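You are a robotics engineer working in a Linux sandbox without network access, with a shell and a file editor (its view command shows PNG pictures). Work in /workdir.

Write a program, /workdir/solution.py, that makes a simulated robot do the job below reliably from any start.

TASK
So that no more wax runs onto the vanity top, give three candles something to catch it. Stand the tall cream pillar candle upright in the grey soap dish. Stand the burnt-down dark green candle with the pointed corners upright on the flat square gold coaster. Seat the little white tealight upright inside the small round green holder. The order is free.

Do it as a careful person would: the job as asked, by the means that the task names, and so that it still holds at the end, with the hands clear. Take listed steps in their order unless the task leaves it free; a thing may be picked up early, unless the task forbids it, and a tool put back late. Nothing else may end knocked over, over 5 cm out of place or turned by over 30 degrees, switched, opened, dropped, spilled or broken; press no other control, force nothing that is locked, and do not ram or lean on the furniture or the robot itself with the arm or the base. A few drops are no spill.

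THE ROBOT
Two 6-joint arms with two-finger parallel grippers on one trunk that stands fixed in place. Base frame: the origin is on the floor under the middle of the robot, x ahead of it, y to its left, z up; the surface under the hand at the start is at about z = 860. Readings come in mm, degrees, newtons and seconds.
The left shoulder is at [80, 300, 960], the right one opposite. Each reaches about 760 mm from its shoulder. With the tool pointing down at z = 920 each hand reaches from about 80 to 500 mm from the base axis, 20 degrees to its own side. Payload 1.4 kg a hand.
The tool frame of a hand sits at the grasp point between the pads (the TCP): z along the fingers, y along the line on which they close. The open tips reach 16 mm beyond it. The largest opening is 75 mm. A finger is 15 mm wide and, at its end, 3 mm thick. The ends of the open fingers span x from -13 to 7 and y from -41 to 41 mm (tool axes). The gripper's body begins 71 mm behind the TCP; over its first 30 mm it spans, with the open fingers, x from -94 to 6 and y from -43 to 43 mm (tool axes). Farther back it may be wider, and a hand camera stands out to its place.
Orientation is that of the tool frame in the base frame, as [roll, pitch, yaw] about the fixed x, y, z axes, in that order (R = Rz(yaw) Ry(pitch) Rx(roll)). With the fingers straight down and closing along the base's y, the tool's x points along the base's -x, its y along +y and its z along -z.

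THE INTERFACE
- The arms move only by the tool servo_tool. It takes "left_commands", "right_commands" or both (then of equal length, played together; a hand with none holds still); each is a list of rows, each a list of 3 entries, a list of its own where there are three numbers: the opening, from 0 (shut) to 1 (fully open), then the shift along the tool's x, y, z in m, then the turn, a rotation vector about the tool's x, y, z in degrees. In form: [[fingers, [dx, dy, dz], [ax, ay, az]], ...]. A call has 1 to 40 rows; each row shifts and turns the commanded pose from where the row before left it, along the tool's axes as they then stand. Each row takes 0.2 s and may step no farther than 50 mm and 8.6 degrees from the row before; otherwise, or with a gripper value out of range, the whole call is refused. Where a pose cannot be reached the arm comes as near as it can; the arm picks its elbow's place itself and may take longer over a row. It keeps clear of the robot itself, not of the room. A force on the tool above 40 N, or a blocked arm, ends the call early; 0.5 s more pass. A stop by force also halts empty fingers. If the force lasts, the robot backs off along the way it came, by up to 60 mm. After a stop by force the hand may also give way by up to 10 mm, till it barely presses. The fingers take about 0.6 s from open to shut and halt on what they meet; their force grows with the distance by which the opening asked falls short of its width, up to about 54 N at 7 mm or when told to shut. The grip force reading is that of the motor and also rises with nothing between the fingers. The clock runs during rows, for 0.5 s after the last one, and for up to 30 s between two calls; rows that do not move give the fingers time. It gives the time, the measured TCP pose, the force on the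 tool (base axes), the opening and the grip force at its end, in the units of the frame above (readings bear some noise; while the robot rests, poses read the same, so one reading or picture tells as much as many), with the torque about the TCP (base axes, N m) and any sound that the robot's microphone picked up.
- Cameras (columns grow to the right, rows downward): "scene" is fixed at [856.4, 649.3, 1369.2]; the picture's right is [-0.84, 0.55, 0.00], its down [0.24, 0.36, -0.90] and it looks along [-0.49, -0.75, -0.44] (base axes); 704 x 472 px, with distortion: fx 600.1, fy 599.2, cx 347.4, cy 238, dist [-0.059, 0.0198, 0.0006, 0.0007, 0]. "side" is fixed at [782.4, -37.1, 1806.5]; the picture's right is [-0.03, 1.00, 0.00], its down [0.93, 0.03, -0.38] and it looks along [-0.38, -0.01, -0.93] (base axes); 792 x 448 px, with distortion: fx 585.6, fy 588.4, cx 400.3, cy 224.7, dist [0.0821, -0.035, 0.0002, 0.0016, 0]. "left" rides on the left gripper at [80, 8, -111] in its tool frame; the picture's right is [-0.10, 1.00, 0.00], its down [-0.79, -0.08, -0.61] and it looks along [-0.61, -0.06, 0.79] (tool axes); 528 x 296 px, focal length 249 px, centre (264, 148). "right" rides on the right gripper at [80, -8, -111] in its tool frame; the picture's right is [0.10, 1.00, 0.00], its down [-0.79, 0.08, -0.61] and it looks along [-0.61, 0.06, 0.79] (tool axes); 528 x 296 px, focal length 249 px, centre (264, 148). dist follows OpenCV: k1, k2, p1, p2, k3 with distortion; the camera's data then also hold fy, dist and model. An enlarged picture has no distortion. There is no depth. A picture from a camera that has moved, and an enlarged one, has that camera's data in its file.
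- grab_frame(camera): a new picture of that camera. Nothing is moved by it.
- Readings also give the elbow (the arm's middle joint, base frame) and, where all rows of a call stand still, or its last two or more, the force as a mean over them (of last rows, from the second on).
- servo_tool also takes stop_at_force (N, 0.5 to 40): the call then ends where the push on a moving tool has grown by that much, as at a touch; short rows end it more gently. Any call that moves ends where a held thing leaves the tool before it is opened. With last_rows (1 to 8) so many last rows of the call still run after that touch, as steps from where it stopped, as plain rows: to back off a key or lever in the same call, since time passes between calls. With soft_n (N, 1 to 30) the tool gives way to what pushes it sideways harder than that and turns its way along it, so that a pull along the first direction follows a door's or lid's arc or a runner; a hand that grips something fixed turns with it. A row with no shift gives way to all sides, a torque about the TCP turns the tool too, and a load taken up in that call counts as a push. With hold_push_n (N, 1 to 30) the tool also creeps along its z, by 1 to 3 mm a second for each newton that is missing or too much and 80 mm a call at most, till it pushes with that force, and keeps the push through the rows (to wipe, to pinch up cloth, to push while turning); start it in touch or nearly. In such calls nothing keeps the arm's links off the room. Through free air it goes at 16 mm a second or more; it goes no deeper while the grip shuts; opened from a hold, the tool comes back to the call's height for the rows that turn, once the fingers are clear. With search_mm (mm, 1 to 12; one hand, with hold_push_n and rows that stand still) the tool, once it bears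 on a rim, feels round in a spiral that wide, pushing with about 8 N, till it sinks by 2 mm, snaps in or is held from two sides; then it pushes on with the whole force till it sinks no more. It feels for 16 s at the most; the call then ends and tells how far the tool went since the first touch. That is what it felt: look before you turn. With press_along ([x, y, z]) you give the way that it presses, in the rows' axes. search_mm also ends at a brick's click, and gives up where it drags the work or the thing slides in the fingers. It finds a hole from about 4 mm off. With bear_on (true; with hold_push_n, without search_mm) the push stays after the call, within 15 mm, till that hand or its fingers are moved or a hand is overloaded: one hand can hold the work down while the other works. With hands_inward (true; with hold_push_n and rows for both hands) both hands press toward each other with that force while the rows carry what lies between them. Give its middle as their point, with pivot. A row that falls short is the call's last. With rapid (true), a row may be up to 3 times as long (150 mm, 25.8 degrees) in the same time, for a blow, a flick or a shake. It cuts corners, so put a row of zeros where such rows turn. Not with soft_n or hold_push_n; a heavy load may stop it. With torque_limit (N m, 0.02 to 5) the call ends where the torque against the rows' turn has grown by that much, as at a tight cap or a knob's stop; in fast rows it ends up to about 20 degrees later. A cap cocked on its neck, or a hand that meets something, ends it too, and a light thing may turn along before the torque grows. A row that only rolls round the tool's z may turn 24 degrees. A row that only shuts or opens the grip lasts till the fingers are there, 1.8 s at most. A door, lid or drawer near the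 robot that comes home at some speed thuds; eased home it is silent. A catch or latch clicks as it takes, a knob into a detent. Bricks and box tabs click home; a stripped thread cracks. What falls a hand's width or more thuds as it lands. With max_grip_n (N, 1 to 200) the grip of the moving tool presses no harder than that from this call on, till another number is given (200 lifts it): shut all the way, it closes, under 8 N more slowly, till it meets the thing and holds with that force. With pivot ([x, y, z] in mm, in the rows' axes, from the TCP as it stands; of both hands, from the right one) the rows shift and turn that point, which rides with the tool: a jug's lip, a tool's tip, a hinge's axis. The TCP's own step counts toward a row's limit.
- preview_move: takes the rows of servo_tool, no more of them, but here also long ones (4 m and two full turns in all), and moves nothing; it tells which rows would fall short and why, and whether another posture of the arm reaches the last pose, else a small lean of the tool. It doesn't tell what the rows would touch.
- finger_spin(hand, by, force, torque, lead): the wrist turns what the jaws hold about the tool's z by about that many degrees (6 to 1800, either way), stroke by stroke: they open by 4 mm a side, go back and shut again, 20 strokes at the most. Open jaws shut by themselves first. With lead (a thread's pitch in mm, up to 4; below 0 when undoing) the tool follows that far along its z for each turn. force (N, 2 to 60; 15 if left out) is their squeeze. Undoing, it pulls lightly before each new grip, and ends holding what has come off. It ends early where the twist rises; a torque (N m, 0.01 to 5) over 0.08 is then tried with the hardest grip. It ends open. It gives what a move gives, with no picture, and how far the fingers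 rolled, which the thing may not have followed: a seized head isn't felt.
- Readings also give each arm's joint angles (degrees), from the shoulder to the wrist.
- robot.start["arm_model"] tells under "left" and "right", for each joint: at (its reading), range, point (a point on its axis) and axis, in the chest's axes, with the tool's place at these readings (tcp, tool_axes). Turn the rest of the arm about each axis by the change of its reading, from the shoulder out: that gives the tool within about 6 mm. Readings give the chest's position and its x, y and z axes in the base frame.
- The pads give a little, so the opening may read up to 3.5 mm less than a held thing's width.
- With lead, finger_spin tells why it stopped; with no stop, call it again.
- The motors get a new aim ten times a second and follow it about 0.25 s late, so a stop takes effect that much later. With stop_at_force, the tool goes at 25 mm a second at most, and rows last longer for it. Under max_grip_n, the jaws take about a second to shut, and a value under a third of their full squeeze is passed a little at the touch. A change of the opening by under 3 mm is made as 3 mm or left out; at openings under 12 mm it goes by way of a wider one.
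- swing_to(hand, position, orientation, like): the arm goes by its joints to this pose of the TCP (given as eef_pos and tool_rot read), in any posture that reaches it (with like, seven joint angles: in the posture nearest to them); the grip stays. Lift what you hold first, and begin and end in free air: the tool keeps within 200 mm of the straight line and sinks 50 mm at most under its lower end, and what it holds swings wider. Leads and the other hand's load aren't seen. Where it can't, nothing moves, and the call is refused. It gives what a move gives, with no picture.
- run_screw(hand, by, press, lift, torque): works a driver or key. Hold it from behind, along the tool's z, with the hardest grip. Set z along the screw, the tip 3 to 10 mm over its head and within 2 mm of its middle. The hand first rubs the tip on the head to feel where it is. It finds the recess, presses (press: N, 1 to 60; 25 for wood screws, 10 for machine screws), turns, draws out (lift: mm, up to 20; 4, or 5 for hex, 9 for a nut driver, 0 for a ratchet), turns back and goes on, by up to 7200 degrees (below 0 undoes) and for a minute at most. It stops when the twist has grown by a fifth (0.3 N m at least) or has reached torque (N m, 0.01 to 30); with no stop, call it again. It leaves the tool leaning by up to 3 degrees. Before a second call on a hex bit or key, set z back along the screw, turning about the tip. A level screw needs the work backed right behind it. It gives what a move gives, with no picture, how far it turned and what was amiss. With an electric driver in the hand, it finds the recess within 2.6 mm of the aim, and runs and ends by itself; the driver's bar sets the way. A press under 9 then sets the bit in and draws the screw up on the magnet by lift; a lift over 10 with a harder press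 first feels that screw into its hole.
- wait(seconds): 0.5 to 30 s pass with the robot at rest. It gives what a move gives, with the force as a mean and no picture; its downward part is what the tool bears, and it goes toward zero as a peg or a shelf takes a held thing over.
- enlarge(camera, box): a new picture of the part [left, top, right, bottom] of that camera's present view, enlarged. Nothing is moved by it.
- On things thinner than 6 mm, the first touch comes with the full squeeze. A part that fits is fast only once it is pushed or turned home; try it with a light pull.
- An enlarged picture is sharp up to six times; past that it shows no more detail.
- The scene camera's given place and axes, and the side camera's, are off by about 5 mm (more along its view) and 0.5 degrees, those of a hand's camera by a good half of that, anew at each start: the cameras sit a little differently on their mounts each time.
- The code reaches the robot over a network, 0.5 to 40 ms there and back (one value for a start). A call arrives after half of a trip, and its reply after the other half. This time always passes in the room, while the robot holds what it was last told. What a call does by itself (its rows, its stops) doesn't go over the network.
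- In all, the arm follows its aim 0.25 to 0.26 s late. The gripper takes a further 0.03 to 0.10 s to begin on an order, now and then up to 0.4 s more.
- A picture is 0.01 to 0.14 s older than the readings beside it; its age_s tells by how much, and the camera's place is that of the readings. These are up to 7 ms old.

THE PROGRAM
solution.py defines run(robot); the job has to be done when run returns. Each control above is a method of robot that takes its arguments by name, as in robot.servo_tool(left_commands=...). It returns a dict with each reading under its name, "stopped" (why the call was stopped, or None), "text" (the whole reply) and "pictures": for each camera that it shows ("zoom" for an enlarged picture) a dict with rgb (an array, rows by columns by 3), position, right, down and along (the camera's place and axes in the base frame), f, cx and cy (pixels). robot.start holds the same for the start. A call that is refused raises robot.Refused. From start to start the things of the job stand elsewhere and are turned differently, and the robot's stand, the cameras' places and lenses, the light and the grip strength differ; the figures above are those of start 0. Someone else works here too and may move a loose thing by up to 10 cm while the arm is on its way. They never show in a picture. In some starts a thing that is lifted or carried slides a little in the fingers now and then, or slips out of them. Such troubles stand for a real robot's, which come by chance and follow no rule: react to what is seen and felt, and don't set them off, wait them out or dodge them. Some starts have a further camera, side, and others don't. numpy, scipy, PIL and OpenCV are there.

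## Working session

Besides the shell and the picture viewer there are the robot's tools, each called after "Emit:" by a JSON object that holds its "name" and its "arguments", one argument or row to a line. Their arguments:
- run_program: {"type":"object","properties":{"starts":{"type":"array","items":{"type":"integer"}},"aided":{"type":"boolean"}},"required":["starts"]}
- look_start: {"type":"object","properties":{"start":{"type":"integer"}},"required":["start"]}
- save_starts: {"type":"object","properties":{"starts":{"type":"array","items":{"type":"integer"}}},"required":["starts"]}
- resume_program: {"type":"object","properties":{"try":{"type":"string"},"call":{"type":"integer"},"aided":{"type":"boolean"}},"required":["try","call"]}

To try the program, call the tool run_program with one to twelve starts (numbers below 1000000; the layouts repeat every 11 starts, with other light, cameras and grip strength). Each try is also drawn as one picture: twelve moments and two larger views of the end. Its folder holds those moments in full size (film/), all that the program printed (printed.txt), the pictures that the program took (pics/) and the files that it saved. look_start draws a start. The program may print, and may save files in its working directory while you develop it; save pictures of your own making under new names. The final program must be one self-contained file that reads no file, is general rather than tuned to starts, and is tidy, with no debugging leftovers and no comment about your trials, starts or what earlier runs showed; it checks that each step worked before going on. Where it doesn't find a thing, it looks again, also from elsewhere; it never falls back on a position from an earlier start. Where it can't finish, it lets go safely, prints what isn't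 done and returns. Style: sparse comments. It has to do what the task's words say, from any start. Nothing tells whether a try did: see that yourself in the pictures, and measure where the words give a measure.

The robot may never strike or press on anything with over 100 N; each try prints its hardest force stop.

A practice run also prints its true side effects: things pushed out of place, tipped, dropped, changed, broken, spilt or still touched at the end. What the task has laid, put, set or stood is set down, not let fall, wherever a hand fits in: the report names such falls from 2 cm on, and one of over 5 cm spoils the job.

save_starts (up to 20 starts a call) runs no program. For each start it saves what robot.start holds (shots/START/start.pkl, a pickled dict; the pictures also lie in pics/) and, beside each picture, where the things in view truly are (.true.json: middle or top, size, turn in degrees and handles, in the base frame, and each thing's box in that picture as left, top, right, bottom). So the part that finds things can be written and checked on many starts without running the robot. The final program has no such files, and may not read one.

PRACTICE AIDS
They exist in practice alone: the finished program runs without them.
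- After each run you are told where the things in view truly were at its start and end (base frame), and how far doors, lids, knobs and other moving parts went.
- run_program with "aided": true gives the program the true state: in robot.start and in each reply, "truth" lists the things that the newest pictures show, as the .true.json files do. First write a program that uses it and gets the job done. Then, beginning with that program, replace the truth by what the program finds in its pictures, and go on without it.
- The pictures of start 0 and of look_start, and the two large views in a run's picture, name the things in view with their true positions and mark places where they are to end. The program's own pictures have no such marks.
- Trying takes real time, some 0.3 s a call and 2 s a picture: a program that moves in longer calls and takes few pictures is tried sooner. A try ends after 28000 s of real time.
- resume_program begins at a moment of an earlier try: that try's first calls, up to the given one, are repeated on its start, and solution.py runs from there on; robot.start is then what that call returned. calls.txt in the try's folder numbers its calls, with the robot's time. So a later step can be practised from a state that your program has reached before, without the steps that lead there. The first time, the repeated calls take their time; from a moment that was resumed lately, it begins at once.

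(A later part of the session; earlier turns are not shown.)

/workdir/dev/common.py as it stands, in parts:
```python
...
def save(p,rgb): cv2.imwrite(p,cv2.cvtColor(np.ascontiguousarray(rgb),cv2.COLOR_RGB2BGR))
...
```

```bash
cd /workdir; ls; cmp solution.py final_v6.py && echo same; wc -l solution.py; ls -d */029* 029* 2>/dev/null
```

```text
__pycache__
dev
final_v5.py
final_v6.py
pics
runs
shots
solution.py
src
src_v1
src_v2
src_v3
src_v4
src_v5
src_v6
start0
same
1260 solution.py
runs/029_start200
runs/029_start201
runs/029_start202
runs/029_start203
runs/029_start204
runs/029_start205
runs/029_start206
runs/029_start207
runs/029_start208
runs/029_start209
runs/029_start210
```

```bash
cd /workdir; cat src/b_robot.py
```

```text
class Eyes:
    """Takes pictures and keeps the belief up to date with them."""

    def __init__(self, robot):
        pictures = robot.start["pictures"]
        self.robot = robot
        self.lenses = {camera: View(camera, picture) for camera, picture in pictures.items()}
        self.fixed = [camera for camera in pictures if camera not in HANDS]
        self.belief = Belief([*SHAPES, *self.fixed, *(h + part for h in HANDS for part in ("", " fingers", " joints"))])
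        for camera in self.fixed:
            self.belief.put(camera, camera_pose(pictures[camera]), [0.5, 0.5, 0.5, 7, 7, 7])
        for hand in HANDS:
            self.belief.put(hand, np.eye(4), [1, 1, 1, 4, 4, 4])
            self.belief.put(hand + " joints", np.eye(4), [1, 1, 1, 2, 2, 2])
            self.belief.put(hand + " fingers", np.eye(4), [0.4, 0.4, 0.4, 2.5, 2, 4], hand)
            self.belief.mount[hand] = inverse(tool_pose(robot.start, hand)) @ camera_pose(pictures[hand])

    def take(self, camera, corners=None):
        if corners is None:
            picture = self.robot.grab_frame(camera=camera)["pictures"][camera]
        else:
            picture = self.robot.enlarge(camera=camera, box=corners)["pictures"]["zoom"]
        if camera in HANDS:
            self.belief.reading[camera] = camera_pose(picture) @ inverse(self.belief.mount[camera])
        return View(camera, picture)

    def distance(self, name, camera):
        return norm(self.belief.seen_from(camera, [name])[:3, 3])

    def in_sight(self, name, camera):
        """The pixels of a thing's expected outline, if enough of it should show."""
        lens, shape, pose = self.lenses[camera], self.belief.shapes[name], self.belief.seen_from(camera, [name])
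        if apply(pose, shape.points)[:, 2].min() < 20:
            return None
        points = apply(pose, lens.outline(shape, pose, 40)[0])
        pixels = lens.pixels(points)
        visible = lens.shows(pixels) & ~self.belief.hidden(name, camera, points)
        return pixels if visible.mean() > 0.35 else None

    def take_of(self, camera, outlines):
        """A picture of these outlines, enlarged as far as is useful."""
        size, pixels = self.lenses[camera].size, np.vstack(outlines)
        low, high = pixels.min(0).clip(0), np.minimum(pixels.max(0), size)
        share = max(((high - low + 60) / size).max(), 0.25)
        if share > 0.7:
            return self.take(camera)
        corner = np.clip((low + high - share * size) / 2, 0, size * (1 - share))
        return self.take(camera, [int(v) for v in (*corner, *(corner + share * size))])

    def guesses(self, name, view, like):
        """Batches of steps from which to match a thing, ever farther from the expected pose."""
        belief, shape = self.belief, self.belief.shapes[name]
        pose, parent = belief.pose[name], belief.parent[name]
        yield [NONE]
        if parent:
            depths = -6, *np.arange(8, shape.height / 2 + 1, 9)
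            yield [np.r_[0, 0, 0, -belief.world(parent)[2, :3] * depth] for depth in depths]
            return
        turns = sorted(np.arange(-shape.period / 2, shape.period / 2, 15), key=abs) or [0]
        # A hand's camera may be higher or lower than it reads.
        for rise in (0, 12, -12, 24, -24) if view.camera in HANDS else (0,):
            poses = belief.scan(name, view, like, pose[:2, 3] + [[-55], [55]],
                                [rot(UP * t) @ pose[:3, :3] for t in (turns[:1] if rise else turns)],
                                pose[2, 3] + rise, 2 if rise else 2 + shape.period // 120)
            yield [step_between(pose, other) for other in poses]

    def best_match(self, name, view, expected):
        belief = self.belief
        like = view.likeness(belief.shapes[name])
        freedom = SLID if belief.parent[name] else MOVED + ASTRAY * (view.camera in HANDS)

        def match_from(start):
            match = belief.match(name, view, like, start, freedom)
            # Edges alone will do for a thing where it is expected, as it may lie in shadow.
            if match and not (expected and norm(match.step[3:6]) < 8):
                return match._replace(quality=match.quality * min(1, match.colour / 0.5))
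            return match

        def merit(match):
            change = norm(match.step[:3]) / 400 + norm(match.step[3:6]) / 400
            return match.quality * min(1, match.cover + 0.5) - min(change, 0.1)

        best = None
        for starts in self.guesses(name, view, like):
            best = max(filter(None, [best, *map(match_from, starts)]), key=merit, default=None)
            # A held candle's sides still match when it has slid along them.
            if best and best.quality > (0.9 if belief.parent[name] else 0.8):
                return best
        if best and best.quality > 0.4:
            axes = (belief.pose[name] @ inverse(belief.seen_from(view.camera, [name])))[:3, :2].T
            starts = [best.step + np.pad(shift, (3, len(best.step) - 6)) for shift in (*4 * axes, *-4 * axes)]
            best = max(filter(None, [best, *map(match_from, starts)]), key=merit)
        return best

    def locate(self, name, view, expected=True, least=0.55):
        match = self.best_match(name, view, expected)
        if not match or match.quality < least or match.quality * match.cover < 0.25:
            return False
        loose, spread = self.belief.explain(view, match)
        # It takes a clear match to overturn what was believed; shadows cut false rims out of a held tealight.
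        needed = 0.85 if name == "tealight" and self.belief.parent[name] else 0.95 - 0.3 * match.cover
        if (loose or not expected) and match.quality < needed:
            return False
        self.belief.absorb(view, match, loose, spread)
        return True

    def find_fingers(self, hand):
        """Measure how the hand's camera sits relative to its fingers."""
        name, view = hand + " fingers", self.take(hand)
        match = self.belief.match(name, view, view.likeness(self.belief.shapes[name]), NONE, NONE)
        if match and match.quality > 0.5:
            self.belief.absorb(view, match)

    def look(self, names, cameras=None, least=0.55):
        """Update these things from the cameras that should see them; gives those that were seen."""
        names, seen = [name for name in names if name in self.belief.pose], set()
        for name in names:
            self.belief.loosen(name, 0.1 * SLID if self.belief.parent[name] else 0.005 * MOVED)
        for camera in cameras or [*self.fixed, *HANDS]:
            near = sorted((self.distance(name, camera), name) for name in names)
            outlines = {name: self.in_sight(name, camera) for distance, name in near
                        if camera in self.fixed or distance < HAND_SIGHT - 70 * (name in seen)}
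            outlines = {name: pixels for name, pixels in outlines.items() if pixels is not None}
            if outlines:
                view = self.take_of(camera, list(outlines.values()))
                seen.update(name for name in outlines if self.locate(name, view, True, least))
        return seen

    def search(self, name, view, everywhere):
        """Look for a thing in a whole picture, and confirm it in an enlarged one."""
        belief, shape = self.belief, SHAPES[name]
        area = AREA if everywhere else belief.pose[name][:2, 3] + [[-130], [130]]
        before = dict(belief.pose), belief.cov.copy()
        like = view.likeness(shape)
        rotations = [rot(UP * t) for t in np.arange(0, shape.period or 1, 15)]
        candidates = []
        for pose in belief.scan(name, view, like, area, rotations, TABLE, 5):
            belief.put(name, pose, STANDING)
            near = view.camera in self.fixed or self.distance(name, view.camera) < HAND_SIGHT
            match = near and belief.match(name, view, like, NONE, MOVED)
            if match and match.quality > 0.35 and match.colour > 0.3:
                candidates.append((match.quality, nudge(pose, match.step[:6])))
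        for _, pose in sorted(candidates, key=lambda c: -c[0])[:2]:
            belief.put(name, pose, STANDING)
            outline = self.in_sight(name, view.camera)
            if outline is not None and self.locate(name, self.take_of(view.camera, [outline]), False):
                return True
        belief.pose, belief.cov = before
        return False

    def clutter(self):
        """Spots taken up by things that are no part of the job: no camera sees the bare top through them."""
        xs = np.arange(250, 860, 10)
        spots = box(xs, np.arange(-650, 700, 10), (TABLE + 18,))
        free = [self.take(camera).bare(apply(inverse(self.belief.eye(camera)), spots)) for camera in self.lenses]
        free += [norm(spots - self.belief.world(name)[:3, 3], axis=1) < shape.radius + 25
                 for name, shape in SHAPES.items() if name in self.belief.pose]
        free = np.any(free, 0).reshape(len(xs), -1)
        past_edge = np.maximum.accumulate(free, 0)
        taken = cv2.morphologyEx(np.uint8(past_edge & ~free), cv2.MORPH_OPEN, np.ones((3, 3), np.uint8))
        return spots[taken.ravel() > 0]


# ---------------------------------------------------------------- arms

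class Trouble(Exception):
    pass


def tool_axes(azimuth, tilt):
    """Fingers closing level, pointing tilt away from straight down toward the azimuth."""
    return rot([0, 0, azimuth]) @ rot([0, -tilt, 0]) @ np.diag([-1.0, 1.0, -1.0])


def upright(point, yaw):
    return frame(rot(UP * yaw), point)


def drawn_back(pose, back, up):
    ahead = np.cross(pose[:3, 1], UP)
    return shifted(pose, up * UP - back * ahead / norm(ahead))


def between(A, B, share):
    return nudge(A, share * step_between(A, B))


def legs(A, B, length):
    count = int(norm(B[:3, 3] - A[:3, 3]) / length) + 1
    return [between(A, B, (k + 1) / count) for k in range(count)]


FRICTION = np.array([0.15, 0.7, 0.25, 0.15, 0.25, 0.1])
SOFTNESS = np.array([0.057, 0.057, 0.03, 0.32, 0.32, 0.32])
MOST_SAG = np.array([5, 5, 5, 8, 8, 8])


class Arm:
    """Moves the true grasp point. Each command leads the soft joints by their sag and their friction."""

    def __init__(self, robot, belief, hand):
        self.robot, self.belief, self.hand = robot, belief, hand
        self.model = {key: np.array(value) for key, value in robot.start["arm_model"][hand].items()}
        self.side = 1 if hand == "left" else -1
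        self.base = np.array([60.0, 300.0 * self.side, 960.0])
        self.command = tool_pose(robot.start, hand)
        self.opening, self.sag = 1.0, NONE
        self.load = self.first_grip = None
        self.note(robot.start)

    def slopes(self, angles):
        """How the tool turns and shifts, in its own axes, for a degree of each driven joint."""
        model, link, hinges = self.model, np.eye(4), []
        for point, axis, turn in zip(model["point"], model["axis"], angles - model["at"]):
            hinges.append((apply(link, point), link[:3, :3] @ axis))
            link = link @ frame(rot(axis * turn), point - rot(axis * turn) @ point)
        tool = link @ frame(model["tool_axes"].T, model["tcp"])
        R, tcp = tool[:3, :3], tool[:3, 3]
        return np.array([np.r_[axis @ R, np.radians(np.cross(axis, tcp - point)) @ R]
                         for point, axis in hinges[:2] + hinges[3:]]).T

    def note(self, reply):
        self.gap, self.squeeze = reply[self.hand + "_finger_gap"], reply[self.hand + "_finger_force"]
        self.angles = np.array(reply[self.hand + "_joint angles"])
        self.resting = reply[self.hand + "_contact_force"][2] > 12
        self.belief.read(self.hand, tool_pose(reply, self.hand), self.slopes(self.angles))
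        self.belief.shapes[self.hand + " fingers"] = fingers(max(self.gap, 0))

    def pose(self):
        return self.belief.world(self.hand + " fingers")

    def reading_at(self, pose):
        return pose @ inverse(self.belief.pose[self.hand] @ self.belief.pose[self.hand + " fingers"])

    def azimuth_to(self, point):
        return heading(point - self.base)

    def stretch(self, pose):
        """How far the shoulder and elbow have to span for this pose; infinite where it is out of reach."""
        pose = self.reading_at(pose)
        wrist = apply(pose, np.array([-43.3, 0, -166.4])) - self.base
        out = np.r_[wrist[:2], 0] / norm(wrist[:2])
        pitch = np.arctan2(pose[:3, 2] @ out, -pose[2, 2])
        ahead, above = norm(wrist[:2]) - 20 - 74 * np.sin(pitch), wrist[2] + 74 * np.cos(pitch)
        span = np.hypot(ahead, above)
        if not 150 < span < 512 or abs(wrap(heading(pose[:3, 1]) - 90 - heading(out))) > 85:
            return np.inf
        forearm = np.arctan2(above, ahead) - np.arccos((252.2 ** 2 + span ** 2 - 264 ** 2) / (2 * 252.2 * span))
        return span if abs(np.degrees(forearm - pitch) + 76) < 83 else np.inf

    def rates(self):
        """The slopes in the base's axes."""
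        return np.kron(np.eye(2), self.belief.reading[self.hand][:3, :3]) @ self.belief.slopes[self.hand]

    def joint_turns(self, reading):
        """The joints' way to this reading; damped, since an almost straight elbow turns far for little."""
        weights = np.repeat([5, 1], 3)
        rates = self.rates() * weights[:, None]
        way = step_between(self.belief.reading[self.hand], reading) * weights
        return np.linalg.solve(rates.T @ rates + 0.25 * np.eye(6), rates.T @ way)

    def send(self, rows, command, **options):
        before, lag = self.angles, step_between(self.belief.reading[self.hand], self.command)
        rest = [[self.opening, [0, 0, 0], [0, 0, 0]]] * 2
        reply = self.robot.servo_tool(**{self.hand + "_commands": rows + rest}, **options)
        self.note(reply)
        if reply["stopped"]:
            self.command = self.belief.reading[self.hand]
            raise Trouble(f"the {self.hand} arm stopped: {reply['stopped']}")
        if "out of reach" in reply["text"]:
            # The robot has cut the command short, and goes on from there.
            self.command = nudge(self.belief.reading[self.hand], lag)
            return
        self.command = command
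        # A joint that has moved lags by its sag and its friction; one that has stuck, by less.
        lag, moved = self.joint_turns(command), np.delete(self.angles - before, 2)
        sag = np.where(abs(moved) > 0.25, lag - FRICTION * np.sign(moved),
                       self.sag.clip(lag - FRICTION, lag + FRICTION))
        sag = 0.3 * self.sag + 0.7 * sag
        self.sag = sag / max(1, (abs(sag) / MOST_SAG).max())

    def move(self, pose, pace):
        wanted = self.reading_at(pose)
        lead = self.sag + FRICTION * (self.joint_turns(wanted) / 0.2).clip(-1, 1)
        command = nudge(wanted, self.rates() @ lead)
        step = step_between(self.command, command)
        count = min(int(max(norm(step[3:]) / pace, norm(step[:3]) / min(6, pace / 2))) + 1, 38)
        axes = [between(self.command, command, k / count)[:3, :3] for k in range(count)]
< truncated lines 291-458 >
...ts reach the hand lies flatter and takes the near corners.
            flatter = max(0, tilt - 56)
            return drawn_back(frame(R, spot), 5 + 3.5 * flatter, 26 + 2.5 * flatter)
        return frame(R, spot + UP * 75)

    @staticmethod
    def stand_off(job, pose, share=1.0):
        return drawn_back(pose, share * job.back, share * job.rise)

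    def skew(self, job, yaw, name):
        """How far from square to the named thing this yaw is, where that matters."""
        return abs(wrap(yaw - self.yaw_of(name), 90)) if SHAPES[job.candle].period else 0

    def pose_cost(self, arm, job, pose, skip):
        """How awkward a grasp or release at this pose is, with its ways in and out."""
        way = [self.stand_off(job, pose, share) for share in (0, 0.3, 0.6, 1)]
        stretch = max(map(arm.stretch, way + [drawn_back(pose, 15, job.lift)]))
        if self.camera_at(pose)[2] - TABLE < (17 if arm.load else 22) or stretch == np.inf:
            return np.inf
        room = min(self.clearance(arm, p, job.opening, skip) for p in way)
        camera_room = self.clutter.query([self.camera_at(p) for p in way])[0].min()
        twist = wrap(heading(pose[:3, 1]) - 90 - arm.azimuth_to(pose[:3, 3]))
        repeats = sum(other is arm and norm(step_between(pose, old)) < 14 for other, old in self.failed)
        cost = 1.5 * max(0, 25 - room) + max(0, 70 - camera_room) + 0.15 * abs(twist)
        cost += (max(0, stretch - 480) / 8) ** 2 + 25 * repeats
        return cost if room > 4 else np.inf

    def best_pose(self, arm, job, tilt, spot, square_to, most_skew):
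        """The cheapest grasp of a candle at this spot, as (cost, azimuth)."""
        options = [(np.inf, 0)]
        for azimuth in arm.azimuth_to(spot) + np.arange(-72, 73, 3):
            skew = self.skew(job, azimuth, square_to)
            if skew <= most_skew:
                pose = self.grasp_pose(job, azimuth, tilt, spot)
                options.append((self.pose_cost(arm, job, pose, (job.candle, square_to)) + 0.8 * skew, azimuth))
        return min(options)

    def seat(self, job):
        return self.place_of(job.catcher) + UP * job.floor

    def plan(self, job):
        """The arm, azimuth and tilt that serve best for both taking and setting down."""
        options = []
        for arm, tilt in itertools.product(self.arms, job.tilts):
            taking, azimuth = self.best_pose(arm, job, tilt, self.place_of(job.candle), job.candle, 12)
            if taking < np.inf:
                # A little less tilt should do as well, since the readings are not yet exact.
                putting = [self.best_pose(arm, job, t, self.seat(job), job.catcher, 30)[0] for t in (tilt, tilt - 3)]
                cost = taking + putting[0] + 15 * (putting[1] == np.inf) + tilt + 2.5 * max(0, tilt - 56)
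                options.append((cost, arm, azimuth, tilt))
        cost, *plan = min(options, key=lambda o: o[0], default=[np.inf])
        if cost == np.inf:
            raise Trouble(f"no hand has room and reach for the {job.candle}")
        return plan

    # ---- picking

    def approach(self, arm, job, azimuth, tilt):
        """Bring the open fingers round the candle, looking again at each stage."""
        planned = self.belief.world(job.candle)

        def grasp(by_hand):
            seen = self.eyes.look([job.candle], [arm.hand])
            if not seen and self.eyes.look([job.candle]):
                # Only the hand's own camera tells where the fingers are relative to it; a faint match will now do.
                seen = not by_hand or self.eyes.look([job.candle], [arm.hand], 0.4)
            change = step_between(planned, self.belief.world(job.candle))
            if not seen or norm(change[3:5]) > 20 or self.skew(job, heading(planned[:3, 0]), job.candle) > 8:
                raise Trouble(f"the {arm.hand} hand doesn't see the {job.candle} where it was")
            return self.grasp_pose(job, azimuth, tilt, self.place_of(job.candle))

        pose = self.grasp_pose(job, azimuth, tilt, planned[:3, 3])
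        self.travel(arm, shifted(self.stand_off(job, pose), UP * 15))
        self.eyes.look(SHAPES, [*self.eyes.fixed, arm.hand])
        arm.set_gap(job.opening)
        for share in (1, 0.55, 0):
            pose = self.stand_off(job, grasp(share == 1), share)
            if self.clearance(arm, pose, job.opening, (job.candle,)) < 2:
                raise Trouble(f"something is in the way to the {job.candle}")
            arm.follow(pose, 8, 25)
            arm.arrive(pose, 1.2, 3)
        arm.arrive(grasp(False), 1.5, 2, 10)

    def grip_of(self, arm):
        return inverse(arm.pose()) @ self.belief.world(arm.load)

    def grip(self, arm, job):
        arm.set_gap(0, max_grip_n=job.force)
        if abs(arm.gap + 0.08 * arm.squeeze - job.width) > 8:
            raise Trouble(f"the fingers missed the {job.candle}")
        arm.load = job.candle
        # The squeeze centres the candle between the pads; it squares a square one to them and flattens a round one.
        held, shape = self.grip_of(arm), SHAPES[job.candle]
        if shape.period:
            held = held @ upright(NONE[:3], wrap(heading(held[1, :3]), 90))
        else:
            self.belief.shapes[job.candle] = shape.squeezed(held[1, :3], 0.8 * max(0, 1 - arm.gap / job.width))
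        held[1, 3] = 0
        self.belief.put(job.candle, self.belief.pose[arm.hand + " fingers"] @ held, GRIPPED, arm.hand)
        self.eyes.look([job.candle], [arm.hand])
        arm.first_grip = self.grip_of(arm)

    @staticmethod
    def holds(arm, job):
        return arm.gap > job.width - 22 and arm.squeeze > 3

    def require_grip(self, arm):
        if norm(step_between(arm.first_grip, self.grip_of(arm))[3:]) > SHAPES[arm.load].height / 6 + 3:
            raise Trouble(f"the {arm.load} slid in the fingers")

    def watch(self, arm, job, closely=True):
        """Check by feel and sight how the load sits in the fingers, and where its catcher is now."""
        if not self.holds(arm, job):
            raise Trouble(f"the {job.candle} slipped out")
        # The hand's own camera comes first: to the others, a slide looks like an error of the arm.
        both = [job.catcher, job.candle]
        seen = self.eyes.look([job.candle] if closely else both, [arm.hand])
        seen |= self.eyes.look(both if closely else {job.catcher} - seen)
        self.lost = {job.catcher} - seen
        self.search([*self.eyes.fixed, *HANDS], False)

    def lift(self, arm, job):
        lifted = drawn_back(arm.pose(), 10, 24)
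        arm.bear(job.weight)
        arm.follow(lifted, 5, 14)
        arm.settle(lifted, 4, 5)
        self.belief.loosen(arm.hand, job.weight * YIELD)
        self.belief.loosen(job.candle, GRIPPED)
        self.watch(arm, job)
        self.require_grip(arm)

    # ---- placing

    def hand_for(self, arm, pose):
        """The hand's pose that gives its load this one."""
        return pose @ inverse(self.grip_of(arm))

    def has_room(self, arm, job, spot):
        return self.pose_cost(arm, job, self.hand_for(arm, spot), ()) < 35

    def release_yaw(self, arm, job):
        now, options = self.yaw_of(job.candle), []
        for yaw in now + np.arange(-120, 121, 2):
            cost = self.pose_cost(arm, job, self.hand_for(arm, upright(self.seat(job), yaw)), (job.catcher,))
            options.append((cost + 0.8 * self.skew(job, yaw, job.catcher) + 0.03 * abs(yaw - now), yaw))
        cost, yaw = min(options)
        if cost == np.inf:
            raise Trouble(f"the {job.catcher} is out of this grip's reach")
        return yaw

    def carry(self, arm, job, goal):
        """Take the candle to this pose, making up for any sliding; False if its catcher is moved meanwhile."""
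        seat = self.seat(job)
        way = [pose @ self.grip_of(arm) for pose in [arm.pose(), *self.route(arm, self.hand_for(arm, goal), 13)]]
        for a, b in zip(way, way[1:]):
            for pose in legs(a, b, 40):
                arm.move(self.hand_for(arm, pose), 12)
                self.watch(arm, job, closely=False)
                if self.has_room(arm, job, self.standing(job)):
                    self.require_grip(arm)
                arm.arrive(self.hand_for(arm, pose), 8, 6)
                if norm(self.seat(job) - seat) > 20:
                    return False
        return True

    def offset(self, job):
        """The candle's foot from its seat, in the catcher's axes."""
        return apply(inverse(self.belief.world(job.catcher)), self.place_of(job.candle)) - UP * job.floor

    def is_over(self, job, reach):
        return {job.candle, job.catcher} <= set(self.belief.pose) and norm(self.offset(job)[:2]) < reach

    def line_up(self, arm, job, yaw):
        """Centre the candle just over the catcher's rim; False if the catcher was moved."""
        over = UP * (SHAPES[job.catcher].height - job.floor + 8)
        tolerance = 0.8 if job.candle == "tealight" else 1.3
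        for _ in range(5):
            self.watch(arm, job)
            self.require(job.catcher)
            x, y, z = self.offset(job) - over
            if np.hypot(x, y) > 25:
                return False
            if np.hypot(x, y) < tolerance and abs(z) < 4 and lean_of(self.belief.world(job.candle)) < 2:
                break
            arm.settle(self.hand_for(arm, upright(self.seat(job) + over, yaw)), 0.6 * tolerance, 2.5)
        return True

    def lower(self, arm, pose):
        """Lower the load to this pose, or until it bears on something."""
        goal = self.hand_for(arm, pose)
        heights = [np.inf] * 3
        for _ in range(40):
            heights.append(arm.pose()[2, 3] - goal[2, 3])
            if heights[-1] < 1 or heights[-4] - heights[-1] < 1.5 or arm.resting:
                break
            arm.move(shifted(goal, UP * max(-1, heights[-1] - 5)), 3)

    def place(self, arm, job):
        rim = SHAPES[job.catcher].height
        for _ in range(5):
            yaw = self.release_yaw(arm, job)
            above = upright(self.seat(job) + UP * (max(rim, 10) - job.floor + 15), yaw)
            if not (self.carry(arm, job, above) and self.line_up(arm, job, yaw)):
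                continue
            depth = 0
            if job.candle == "tealight":
                tips = apply(arm.pose(), np.array([6.7, 0, 16]))[2] - self.place_of(job.candle)[2]
                depth = max(0, rim + 3.5 - tips - job.floor)
            self.lower(arm, upright(self.seat(job) + UP * depth, yaw))
            self.belief.loosen(arm.hand, job.weight * YIELD)
            self.watch(arm, job)
            x, y, z = self.offset(job)
            if abs(x) < job.play[0] - 3 and abs(y) < job.play[1] - 3 and z < depth + 4:
                return self.let_go(arm, job)
            arm.bear(job.weight)
            arm.follow(shifted(arm.pose(), UP * (rim - job.floor + 15 - z)), 5, 14)
        raise Trouble(f"the {job.candle} won't go in")

    def let_go(self, arm, job):
        level = self.seat(job)[2] if self.is_over(job, max(job.play) + 3) else TABLE
        self.belief.put(job.candle, self.standing(job, level), SET_DOWN)
        self.belief.shapes[job.candle] = SHAPES[job.candle]
        arm.load = None
        arm.bear(0)

    def set_aside(self, arm, job, origin):
        """Stand the load on the nearest free spot on the way back to where it came from."""
        here = self.standing(job)
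        for share in np.linspace(0, 1, 21):
            spot = between(here, origin, share)
            if self.has_room(arm, job, spot) and (not share or self.carry(arm, job, shifted(spot, UP * 20))):
                return self.lower(arm, shifted(spot, -2 * UP))
        raise Trouble(f"there is no free spot for the {job.candle}")

    def put_down(self, arm):
        """Lower the load straight down, as it is held."""
        pose = self.belief.world(arm.load)
        self.lower(arm, shifted(pose, UP * (TABLE - 2 - apply(pose, SHAPES[arm.load].points)[:, 2].min())))

    def withdraw(self, arm, job):
        if job.weight > 2:
            arm.move(arm.pose(), 4)
            self.belief.loosen(arm.hand, job.weight * YIELD)
        # Tips that dip into the holder would drag it along, so they open just a little, and rise if they are caught.
        gap = job.width + 6 if job.candle == "tealight" else job.opening
        for _ in range(3):
            arm.set_gap(gap)
            if arm.gap > gap - 3:
                break
            arm.set_gap(job.width - 3)
            arm.settle(shifted(arm.pose(), UP * 4), 2, 1.5)
        start = arm.pose()
        if job.candle != "pillar candle":
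            start = shifted(start, UP * 12)
            arm.settle(start, 4, 4)
        if gap < job.opening:
            arm.set_gap(job.opening)
        arm.follow(self.stand_off(job, start), 10, 30)
        self.eyes.look([job.catcher, job.candle], [arm.hand])

    # ---- the whole

    def is_done(self, job):
        if self.lost & {job.candle, job.catcher}:
            return False
        x, y, z = self.offset(job)
        return (abs(x) < job.play[0] and abs(y) < job.play[1] and abs(z) < 4
                and lean_of(self.belief.world(job.candle)) < 7)

    def tries(self, step, *arguments):
        try:
            step(*arguments)
            return True
        except self.troubles as trouble:
            print(f"Hitch: {trouble}")
            return False

    def attempt(self, job):
        """One try at a job; it always ends with the hand empty and parked."""
        self.require(job.catcher, job.candle)
        origin = self.standing(job)
        if 0.5 < norm(step_between(origin, self.belief.world(job.candle))) < 5:
            self.belief.put(job.candle, origin, STANDING)
            self.eyes.look([job.candle])
        arm, azimuth, tilt = self.plan(job)
        if self.tries(self.approach, arm, job, azimuth, tilt):
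            all(self.tries(step, arm, job) for step in (self.grip, self.lift, self.place))
        else:
            self.failed.append((arm, self.grasp_pose(job, azimuth, tilt, origin[:3, 3])))
        if arm.load and self.holds(arm, job) and not self.tries(self.set_aside, arm, job, origin):
            if self.holds(arm, job):
                self.tries(self.put_down, arm)
        if arm.load:
            self.let_go(arm, job)
        for _ in range(3):
            if self.tries(self.withdraw, arm, job) and self.tries(arm.set_gap, 75) and self.tries(self.park, arm):
                break
        self.eyes.look([job.catcher, job.candle])

    def work(self):
        self.prepare()
        self.survey()
        self.clutter = KDTree(self.eyes.clutter())
        for job in [job for job in JOBS for _ in range(2)] * 3:
            if not self.is_done(job) and self.tries(self.attempt, job):
                self.survey()


def run(robot):
    worker = Worker(robot)
    worker.tries(worker.work)
    for job in JOBS:
        print(("Done" if worker.is_done(job) else "NOT done") + f": the {job.candle} onto the {job.catcher}")
```

```bash
cd /workdir; sed -n 285,462p src/b_robot.py
```

```text
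        wanted = self.reading_at(pose)
        lead = self.sag + FRICTION * (self.joint_turns(wanted) / 0.2).clip(-1, 1)
        command = nudge(wanted, self.rates() @ lead)
        step = step_between(self.command, command)
        count = min(int(max(norm(step[3:]) / pace, norm(step[:3]) / min(6, pace / 2))) + 1, 38)
        axes = [between(self.command, command, k / count)[:3, :3] for k in range(count)]
        self.send([[self.opening, (step[3:] @ R / count / 1000).tolist(), (step[:3] @ R / count).tolist()]
                   for R in axes], command)

    def follow(self, pose, pace, leg=40):
        for end in legs(self.pose(), pose, leg):
            self.move(end, pace)

    def bear(self, newtons):
        """Expect the sag that this weight causes."""
        self.sag = newtons * SOFTNESS * self.rates()[5]

    def settle(self, pose, level, vertical, tries=6):
        for _ in range(tries):
            miss = step_between(self.pose(), pose)
            if norm(miss[3:5]) < level and abs(miss[5]) < vertical and norm(miss[:3]) < max(1, level / 2):
                return
            self.move(pose, 4)
            if self.resting:
                self.bear(0)
                self.move(shifted(self.pose(), UP * 5), 4)
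                raise Trouble(f"the {self.hand} hand bears on something")

    def arrive(self, pose, level, vertical, tries=6):
        self.settle(pose, level, vertical, tries)
        if norm(step_between(self.pose(), pose)[3:]) > 6 + vertical:
            raise Trouble(f"the {self.hand} hand falls short of its aim")

    def set_gap(self, gap, **options):
        self.opening = gap / 75
        self.send([[self.opening, [0, 0, 0], [0, 0, 0]]], self.command, **options)

    def balls(self, gap):
        """The hand as balls [x, y, z, radius] in the tool's axes."""
        half = gap / 2
        points = np.vstack([box((-6, 7), (-half - 3, half + 3), (16,)),
                            box((-25, 7), (-half - 7, half + 7), (-11,)),
                            box((-50, 7), (-half - 16, half + 16), (-33,)),
                            box((-80, -37, 6), (-half - 26, half + 26), (-55,)),
                            box((-94, -44, 6), (-60, -30, 0, 30, 60), (-71, -101, -150))])
        camera = np.array([[80, 8 * self.side, -111, 18], [45, 4 * self.side, -111, 10]])
        return np.vstack([np.c_[points, np.zeros(len(points))], camera])


# ---------------------------------------------------------------- the job

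Job = namedtuple("Job", "candle catcher floor width weight opening force tilts back rise lift play")
JOBS = [
    Job("pillar candle", "soap dish", floor=9, width=68, weight=3.7, opening=75, force=200, tilts=range(33, 76, 3),
        back=80, rise=15, lift=60, play=(18, 7)),
    Job("green candle", "coaster", floor=2, width=58, weight=0.9, opening=75, force=40, tilts=range(30, 63, 2),
        back=60, rise=55, lift=36, play=(6, 6)),
    Job("tealight", "holder", floor=8, width=38, weight=0.2, opening=58, force=15, tilts=range(15, 52, 3),
        back=25, rise=55, lift=45, play=(6, 6)),
]


class Worker:
    def __init__(self, robot):
        self.eyes = Eyes(robot)
        self.belief = self.eyes.belief
        self.arms = [Arm(robot, self.belief, hand) for hand in HANDS]
        self.troubles = (Trouble, robot.Refused)
        self.lost = set(SHAPES)
        self.failed = []
        self.clutter = None

    def place_of(self, name):
        return self.belief.world(name)[:3, 3]

    def yaw_of(self, name):
        return heading(self.belief.world(name)[:3, 0])

    def standing(self, job, level=TABLE):
        """The candle's pose if it stood upright at this level, right under where it is."""
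        return upright([*self.place_of(job.candle)[:2], level], self.yaw_of(job.candle))

    # ---- room to move

    def clearance(self, arm, pose, gap, skip=()):
        """The least distance from the hand and its load, at this pose, to the things on the top."""
        balls = arm.balls(gap)
        if arm.load:
            points = apply(self.grip_of(arm), SHAPES[arm.load].points)
            balls = np.vstack([balls, np.c_[points, np.zeros(len(points))]])
        points, least = apply(pose, balls[:, :3]), np.inf
        for name, shape in SHAPES.items():
            if name in self.belief.pose and name != arm.load and name not in skip:
                x, y, z = apply(inverse(self.belief.world(name)), points).T
                apart = np.hypot((np.hypot(x, y) - shape.radius).clip(0), (z - shape.height).clip(0))
                least = min(least, (apart - balls[:, 3]).min())
        return least

    @staticmethod
    def camera_at(pose):
        return apply(pose, np.array([80, 0, -111]))

    def route(self, arm, goal, margin):
        """The lowest way to the goal, over or round what stands between."""
        start = arm.pose()
        across = np.cross(UP, goal[:3, 3] - start[:3, 3])
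        across /= norm(across) + 1e-9
        options = itertools.product(range(0, 200, 10), (0, 45, -45, 90, -90) if arm.load else (0,))
        best, most = [goal], -np.inf
        for lift, detour in sorted(options, key=lambda o: o[0] + abs(o[1]) / 4):
            level = min(start[2, 3], goal[2, 3]) + lift
            a, b = (shifted(end, UP * max(0, level - end[2, 3])) for end in (start, goal))
            way = [a, shifted(between(a, b, 0.5), across * detour), b] if detour else [a, b]
            poses = [between(p, q, t) for p, q in zip(way, way[1:]) for t in np.linspace(0, 1, 16)]
            if max(map(arm.stretch, poses[1:])) < np.inf:
                room = min(self.clearance(arm, pose, arm.gap) for pose in poses)
                if room > most + 0.5:
                    best, most = way + [goal], room
                if room > margin:
                    break
        return [q for p, q in zip([start] + best, best) if norm(step_between(p, q)) > 1]

    def travel(self, arm, goal):
        for pose in self.route(arm, goal, 35):
            arm.move(pose, 30)

    def park(self, arm, azimuth=30, x=300, y=330, tilt=35):
        self.travel(arm, frame(tool_axes(-arm.side * azimuth, tilt), [x, arm.side * y, TABLE + 210]))

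    # ---- finding things

    def prepare(self):
        for arm in self.arms:
            arm.move(shifted(arm.pose(), [-20, 0, 130]), 30)
            self.park(arm)
            self.eyes.find_fingers(arm.hand)

    def search(self, cameras, everywhere):
        for camera in cameras:
            if self.lost:
                view = self.eyes.take(camera)
                self.lost -= {name for name in sorted(self.lost) if self.eyes.search(name, view, everywhere)}
        # A catcher that shows nowhere else is still under its candle.
        self.lost -= {job.catcher for job in JOBS if self.is_over(job, 15)}

    def survey(self):
        """Make sure of all things: where they were last, else anywhere, else from other viewpoints."""
        missing = set(SHAPES) - self.eyes.look(SHAPES)
        self.lost = set(missing)
        self.search([*self.eyes.fixed, *HANDS], True)
        viewpoints = ((0, 300, 300, 20), (50, 380, 250, 40), (10, 420, 130, 35), (30, 250, 250, 10))
        for viewpoint, arm in itertools.product(viewpoints, self.arms):
            if self.lost:
                self.park(arm, *viewpoint)
                self.lost -= self.eyes.look(SHAPES, [*self.eyes.fixed, arm.hand])
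                self.search([arm.hand, *self.eyes.fixed], True)
                self.park(arm)
        self.eyes.look(sorted(missing - self.lost))

    def require(self, *names):
        for name in self.lost.intersection(names):
            raise Trouble(f"the {name} is not in sight")

    # ---- planning

    @staticmethod
    def grasp_pose(job, azimuth, tilt, spot):
        R = tool_axes(azimuth, tilt)
        if job.candle == "tealight":
            # The tips can't follow it into the holder, so they take it by its upper half.
            on_axis, lowest = R @ [1, 0, 16], R @ [6.7, 0, 16]
            return frame(R, spot + [-on_axis[0], -on_axis[1], 8.5 - lowest[2]])
        if job.candle == "green candle":
            # At the end of its reach the hand lies flatter and takes the near corners.
            flatter = max(0, tilt - 56)
            return drawn_back(frame(R, spot), 5 + 3.5 * flatter, 26 + 2.5 * flatter)
        return frame(R, spot + UP * 75)
```

```bash
cd /workdir; ls runs/029_start209 runs/029_start209/film; cat runs/029_start209/printed.txt; python - <<'EOF'
import glob
from PIL import Image
ims=[]
for s in range(200,211):
    f=sorted(glob.glob(f'/workdir/runs/029_start{s}/film/11_*.png'))
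    print(s,f)
EOF
```

```text
runs/029_start209:
calls.txt
film
film.png
pics
printed.txt
solution.py

runs/029_start209/film:
00_0s.png
01_20s.png
02_47s.png
03_84s.png
04_109s.png
05_137s.png
06_177s.png
07_221s.png
08_277s.png
09_368s.png
10_417s.png
11_453s.png
Hitch: the left arm stopped: stopped in row 4 (left hand): the held thing left the tool; the commanded pose is now the measured one
Hitch: the right arm stopped: stopped in row 4 (right hand): the held thing left the tool; the commanded pose is now the measured one
Hitch: the tealight is not in sight
Hitch: the tealight is not in sight
Hitch: the tealight is not in sight
Hitch: the tealight is not in sight
Hitch: the tealight is not in sight
Done: the pillar candle onto the soap dish
Done: the green candle onto the coaster
NOT done: the tealight onto the holder
200 ['/workdir/runs/029_start200/film/11_373s.png']
201 ['/workdir/runs/029_start201/film/11_476s.png']
202 ['/workdir/runs/029_start202/film/11_307s.png']
203 ['/workdir/runs/029_start203/film/11_314s.png']
204 ['/workdir/runs/029_start204/film/11_292s.png']
205 ['/workdir/runs/029_start205/film/11_300s.png']
206 ['/workdir/runs/029_start206/film/11_270s.png']
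207 ['/workdir/runs/029_start207/film/11_373s.png']
208 ['/workdir/runs/029_start208/film/11_310s.png']
209 ['/workdir/runs/029_start209/film/11_453s.png']
210 ['/workdir/runs/029_start210/film/11_347s.png']
```

```bash
cd /workdir; python - <<'EOF'
import glob
from PIL import Image, ImageDraw
ims=[]
for s in range(200,211):
    f=sorted(glob.glob(f'/workdir/runs/029_start{s}/film/11_*.png'))[0]
    im=Image.open(f).convert('RGB'); print(s, im.size)
    d=ImageDraw.Draw(im); d.text((5,5),str(s),fill=(255,0,0))
    ims.append(im)
w,h=ims[0].size
S=Image.new('RGB',(w*3,h*4))
for i,im in enumerate(ims): S.paste(im.resize((w,h)),((i%3)*w,(i//3)*h))
S.save('/workdir/dev/ends029.png'); print(S.size)
EOF
```

```text
200 (640, 400)
201 (640, 400)
202 (640, 400)
203 (640, 400)
204 (640, 400)
205 (640, 400)
206 (640, 400)
207 (640, 400)
208 (640, 400)
209 (640, 400)
210 (640, 400)
(1920, 1600)
```

View /workdir/dev/ends029.png

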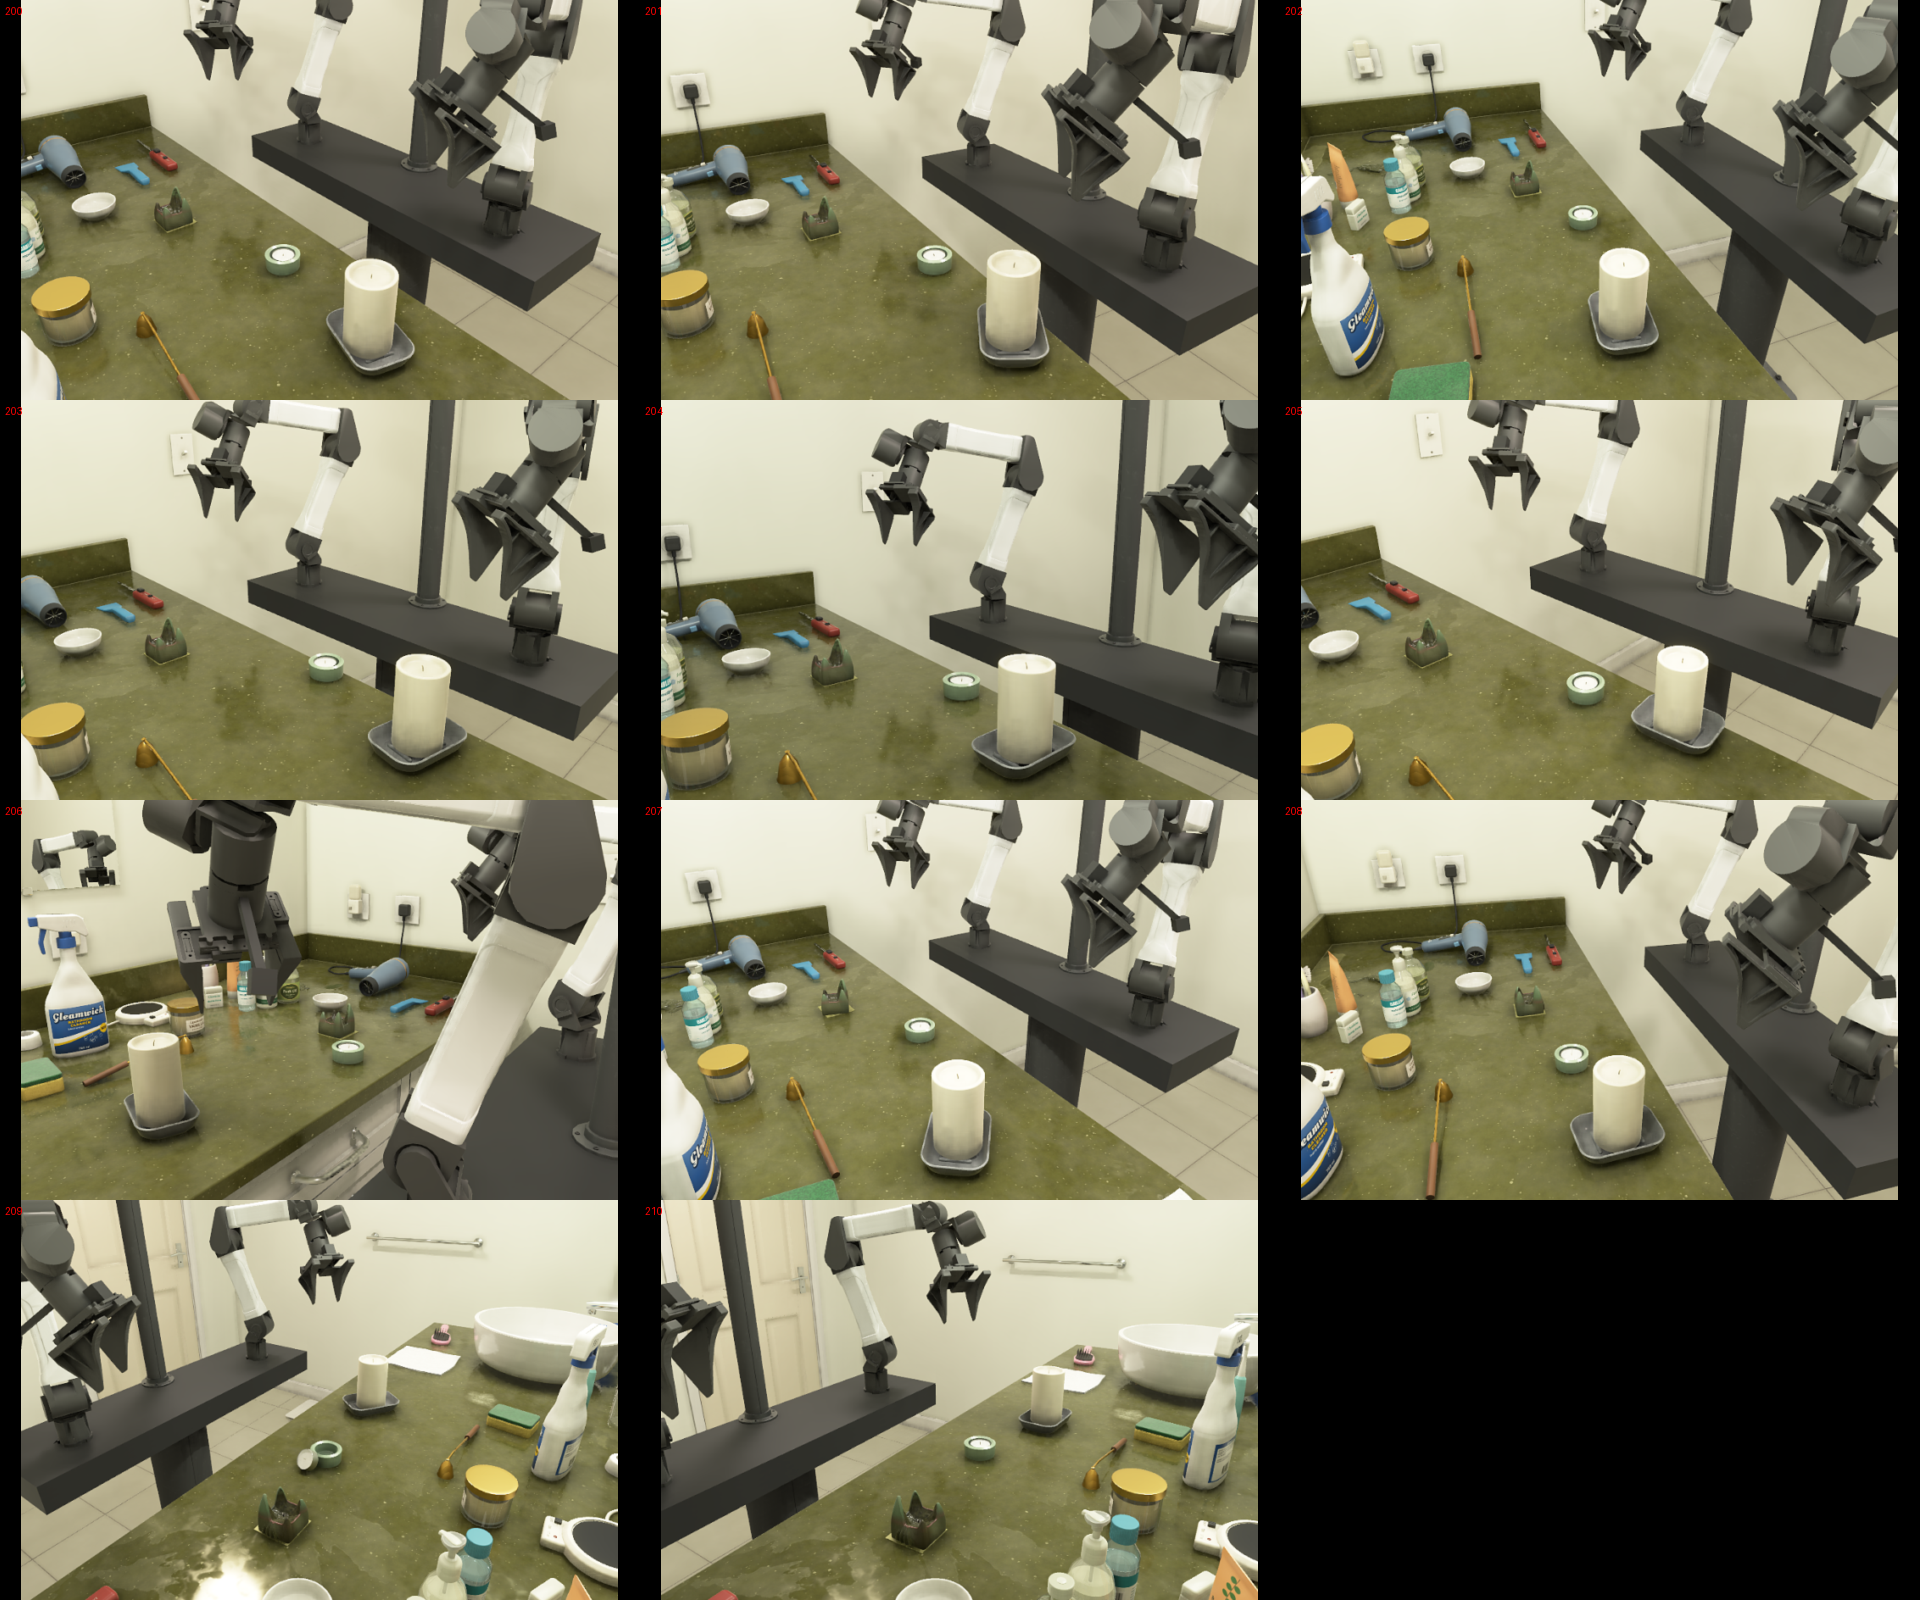

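```bash
cd /workdir/runs; for d in $(ls | sort); do p=$d/printed.txt; [ -f $p ] || continue; n=$(grep -c "left the tool\|slipped out" $p); nd=$(grep -c "NOT done" $p); if [ $n -gt 0 ] || [ $nd -gt 0 ]; then echo "$d slips=$n notdone=$nd : $(grep "left the tool\|slipped out" $p | sed 's/.*the \(left\|right\) arm.*/\1/' | tr '\n' ' ') | $(grep 'NOT done' $p | tr '\n' ';')"; fi; done; ls | wc -l; ls | cut -c1-3 | uniq -c | tr '\n' ' '
```

```text
007_start1 slips=0 notdone=1 :  | NOT done: the green candle on the coaster;
008_start5 slips=1 notdone=0 : left  | 
009_start9 slips=1 notdone=0 : right  | 
011_start1 slips=1 notdone=0 : right  | 
015_start51 slips=0 notdone=1 :  | NOT done: the green candle onto the coaster;
017_start55 slips=0 notdone=1 :  | NOT done: the green candle onto the coaster;
017_start56 slips=0 notdone=1 :  | NOT done: the green candle onto the coaster;
017_start64 slips=0 notdone=1 :  | NOT done: the green candle onto the coaster;
018_start64 slips=2 notdone=0 : left left  | 
020_start62 slips=1 notdone=0 : right  | 
022_start107 slips=1 notdone=0 : right  | 
026_start100 slips=1 notdone=0 : Hitch: the pillar candle slipped out  | 
026_start104 slips=1 notdone=0 : left  | 
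029_start201 slips=1 notdone=0 : right  | 
029_start207 slips=1 notdone=0 : right  | 
029_start209 slips=2 notdone=1 : left right  | NOT done: the tealight onto the holder;
119
      1 002       1 003       3 004       2 005       1 006       1 007       4 008       4 009       1 010       5 011       1 012       6 013      11 014      10 015       1 016       4 017       3 018       3 019       3 020      11 021      11 022       2 023       1 024       3 025       3 026       4 027       8 028      11 029 
```

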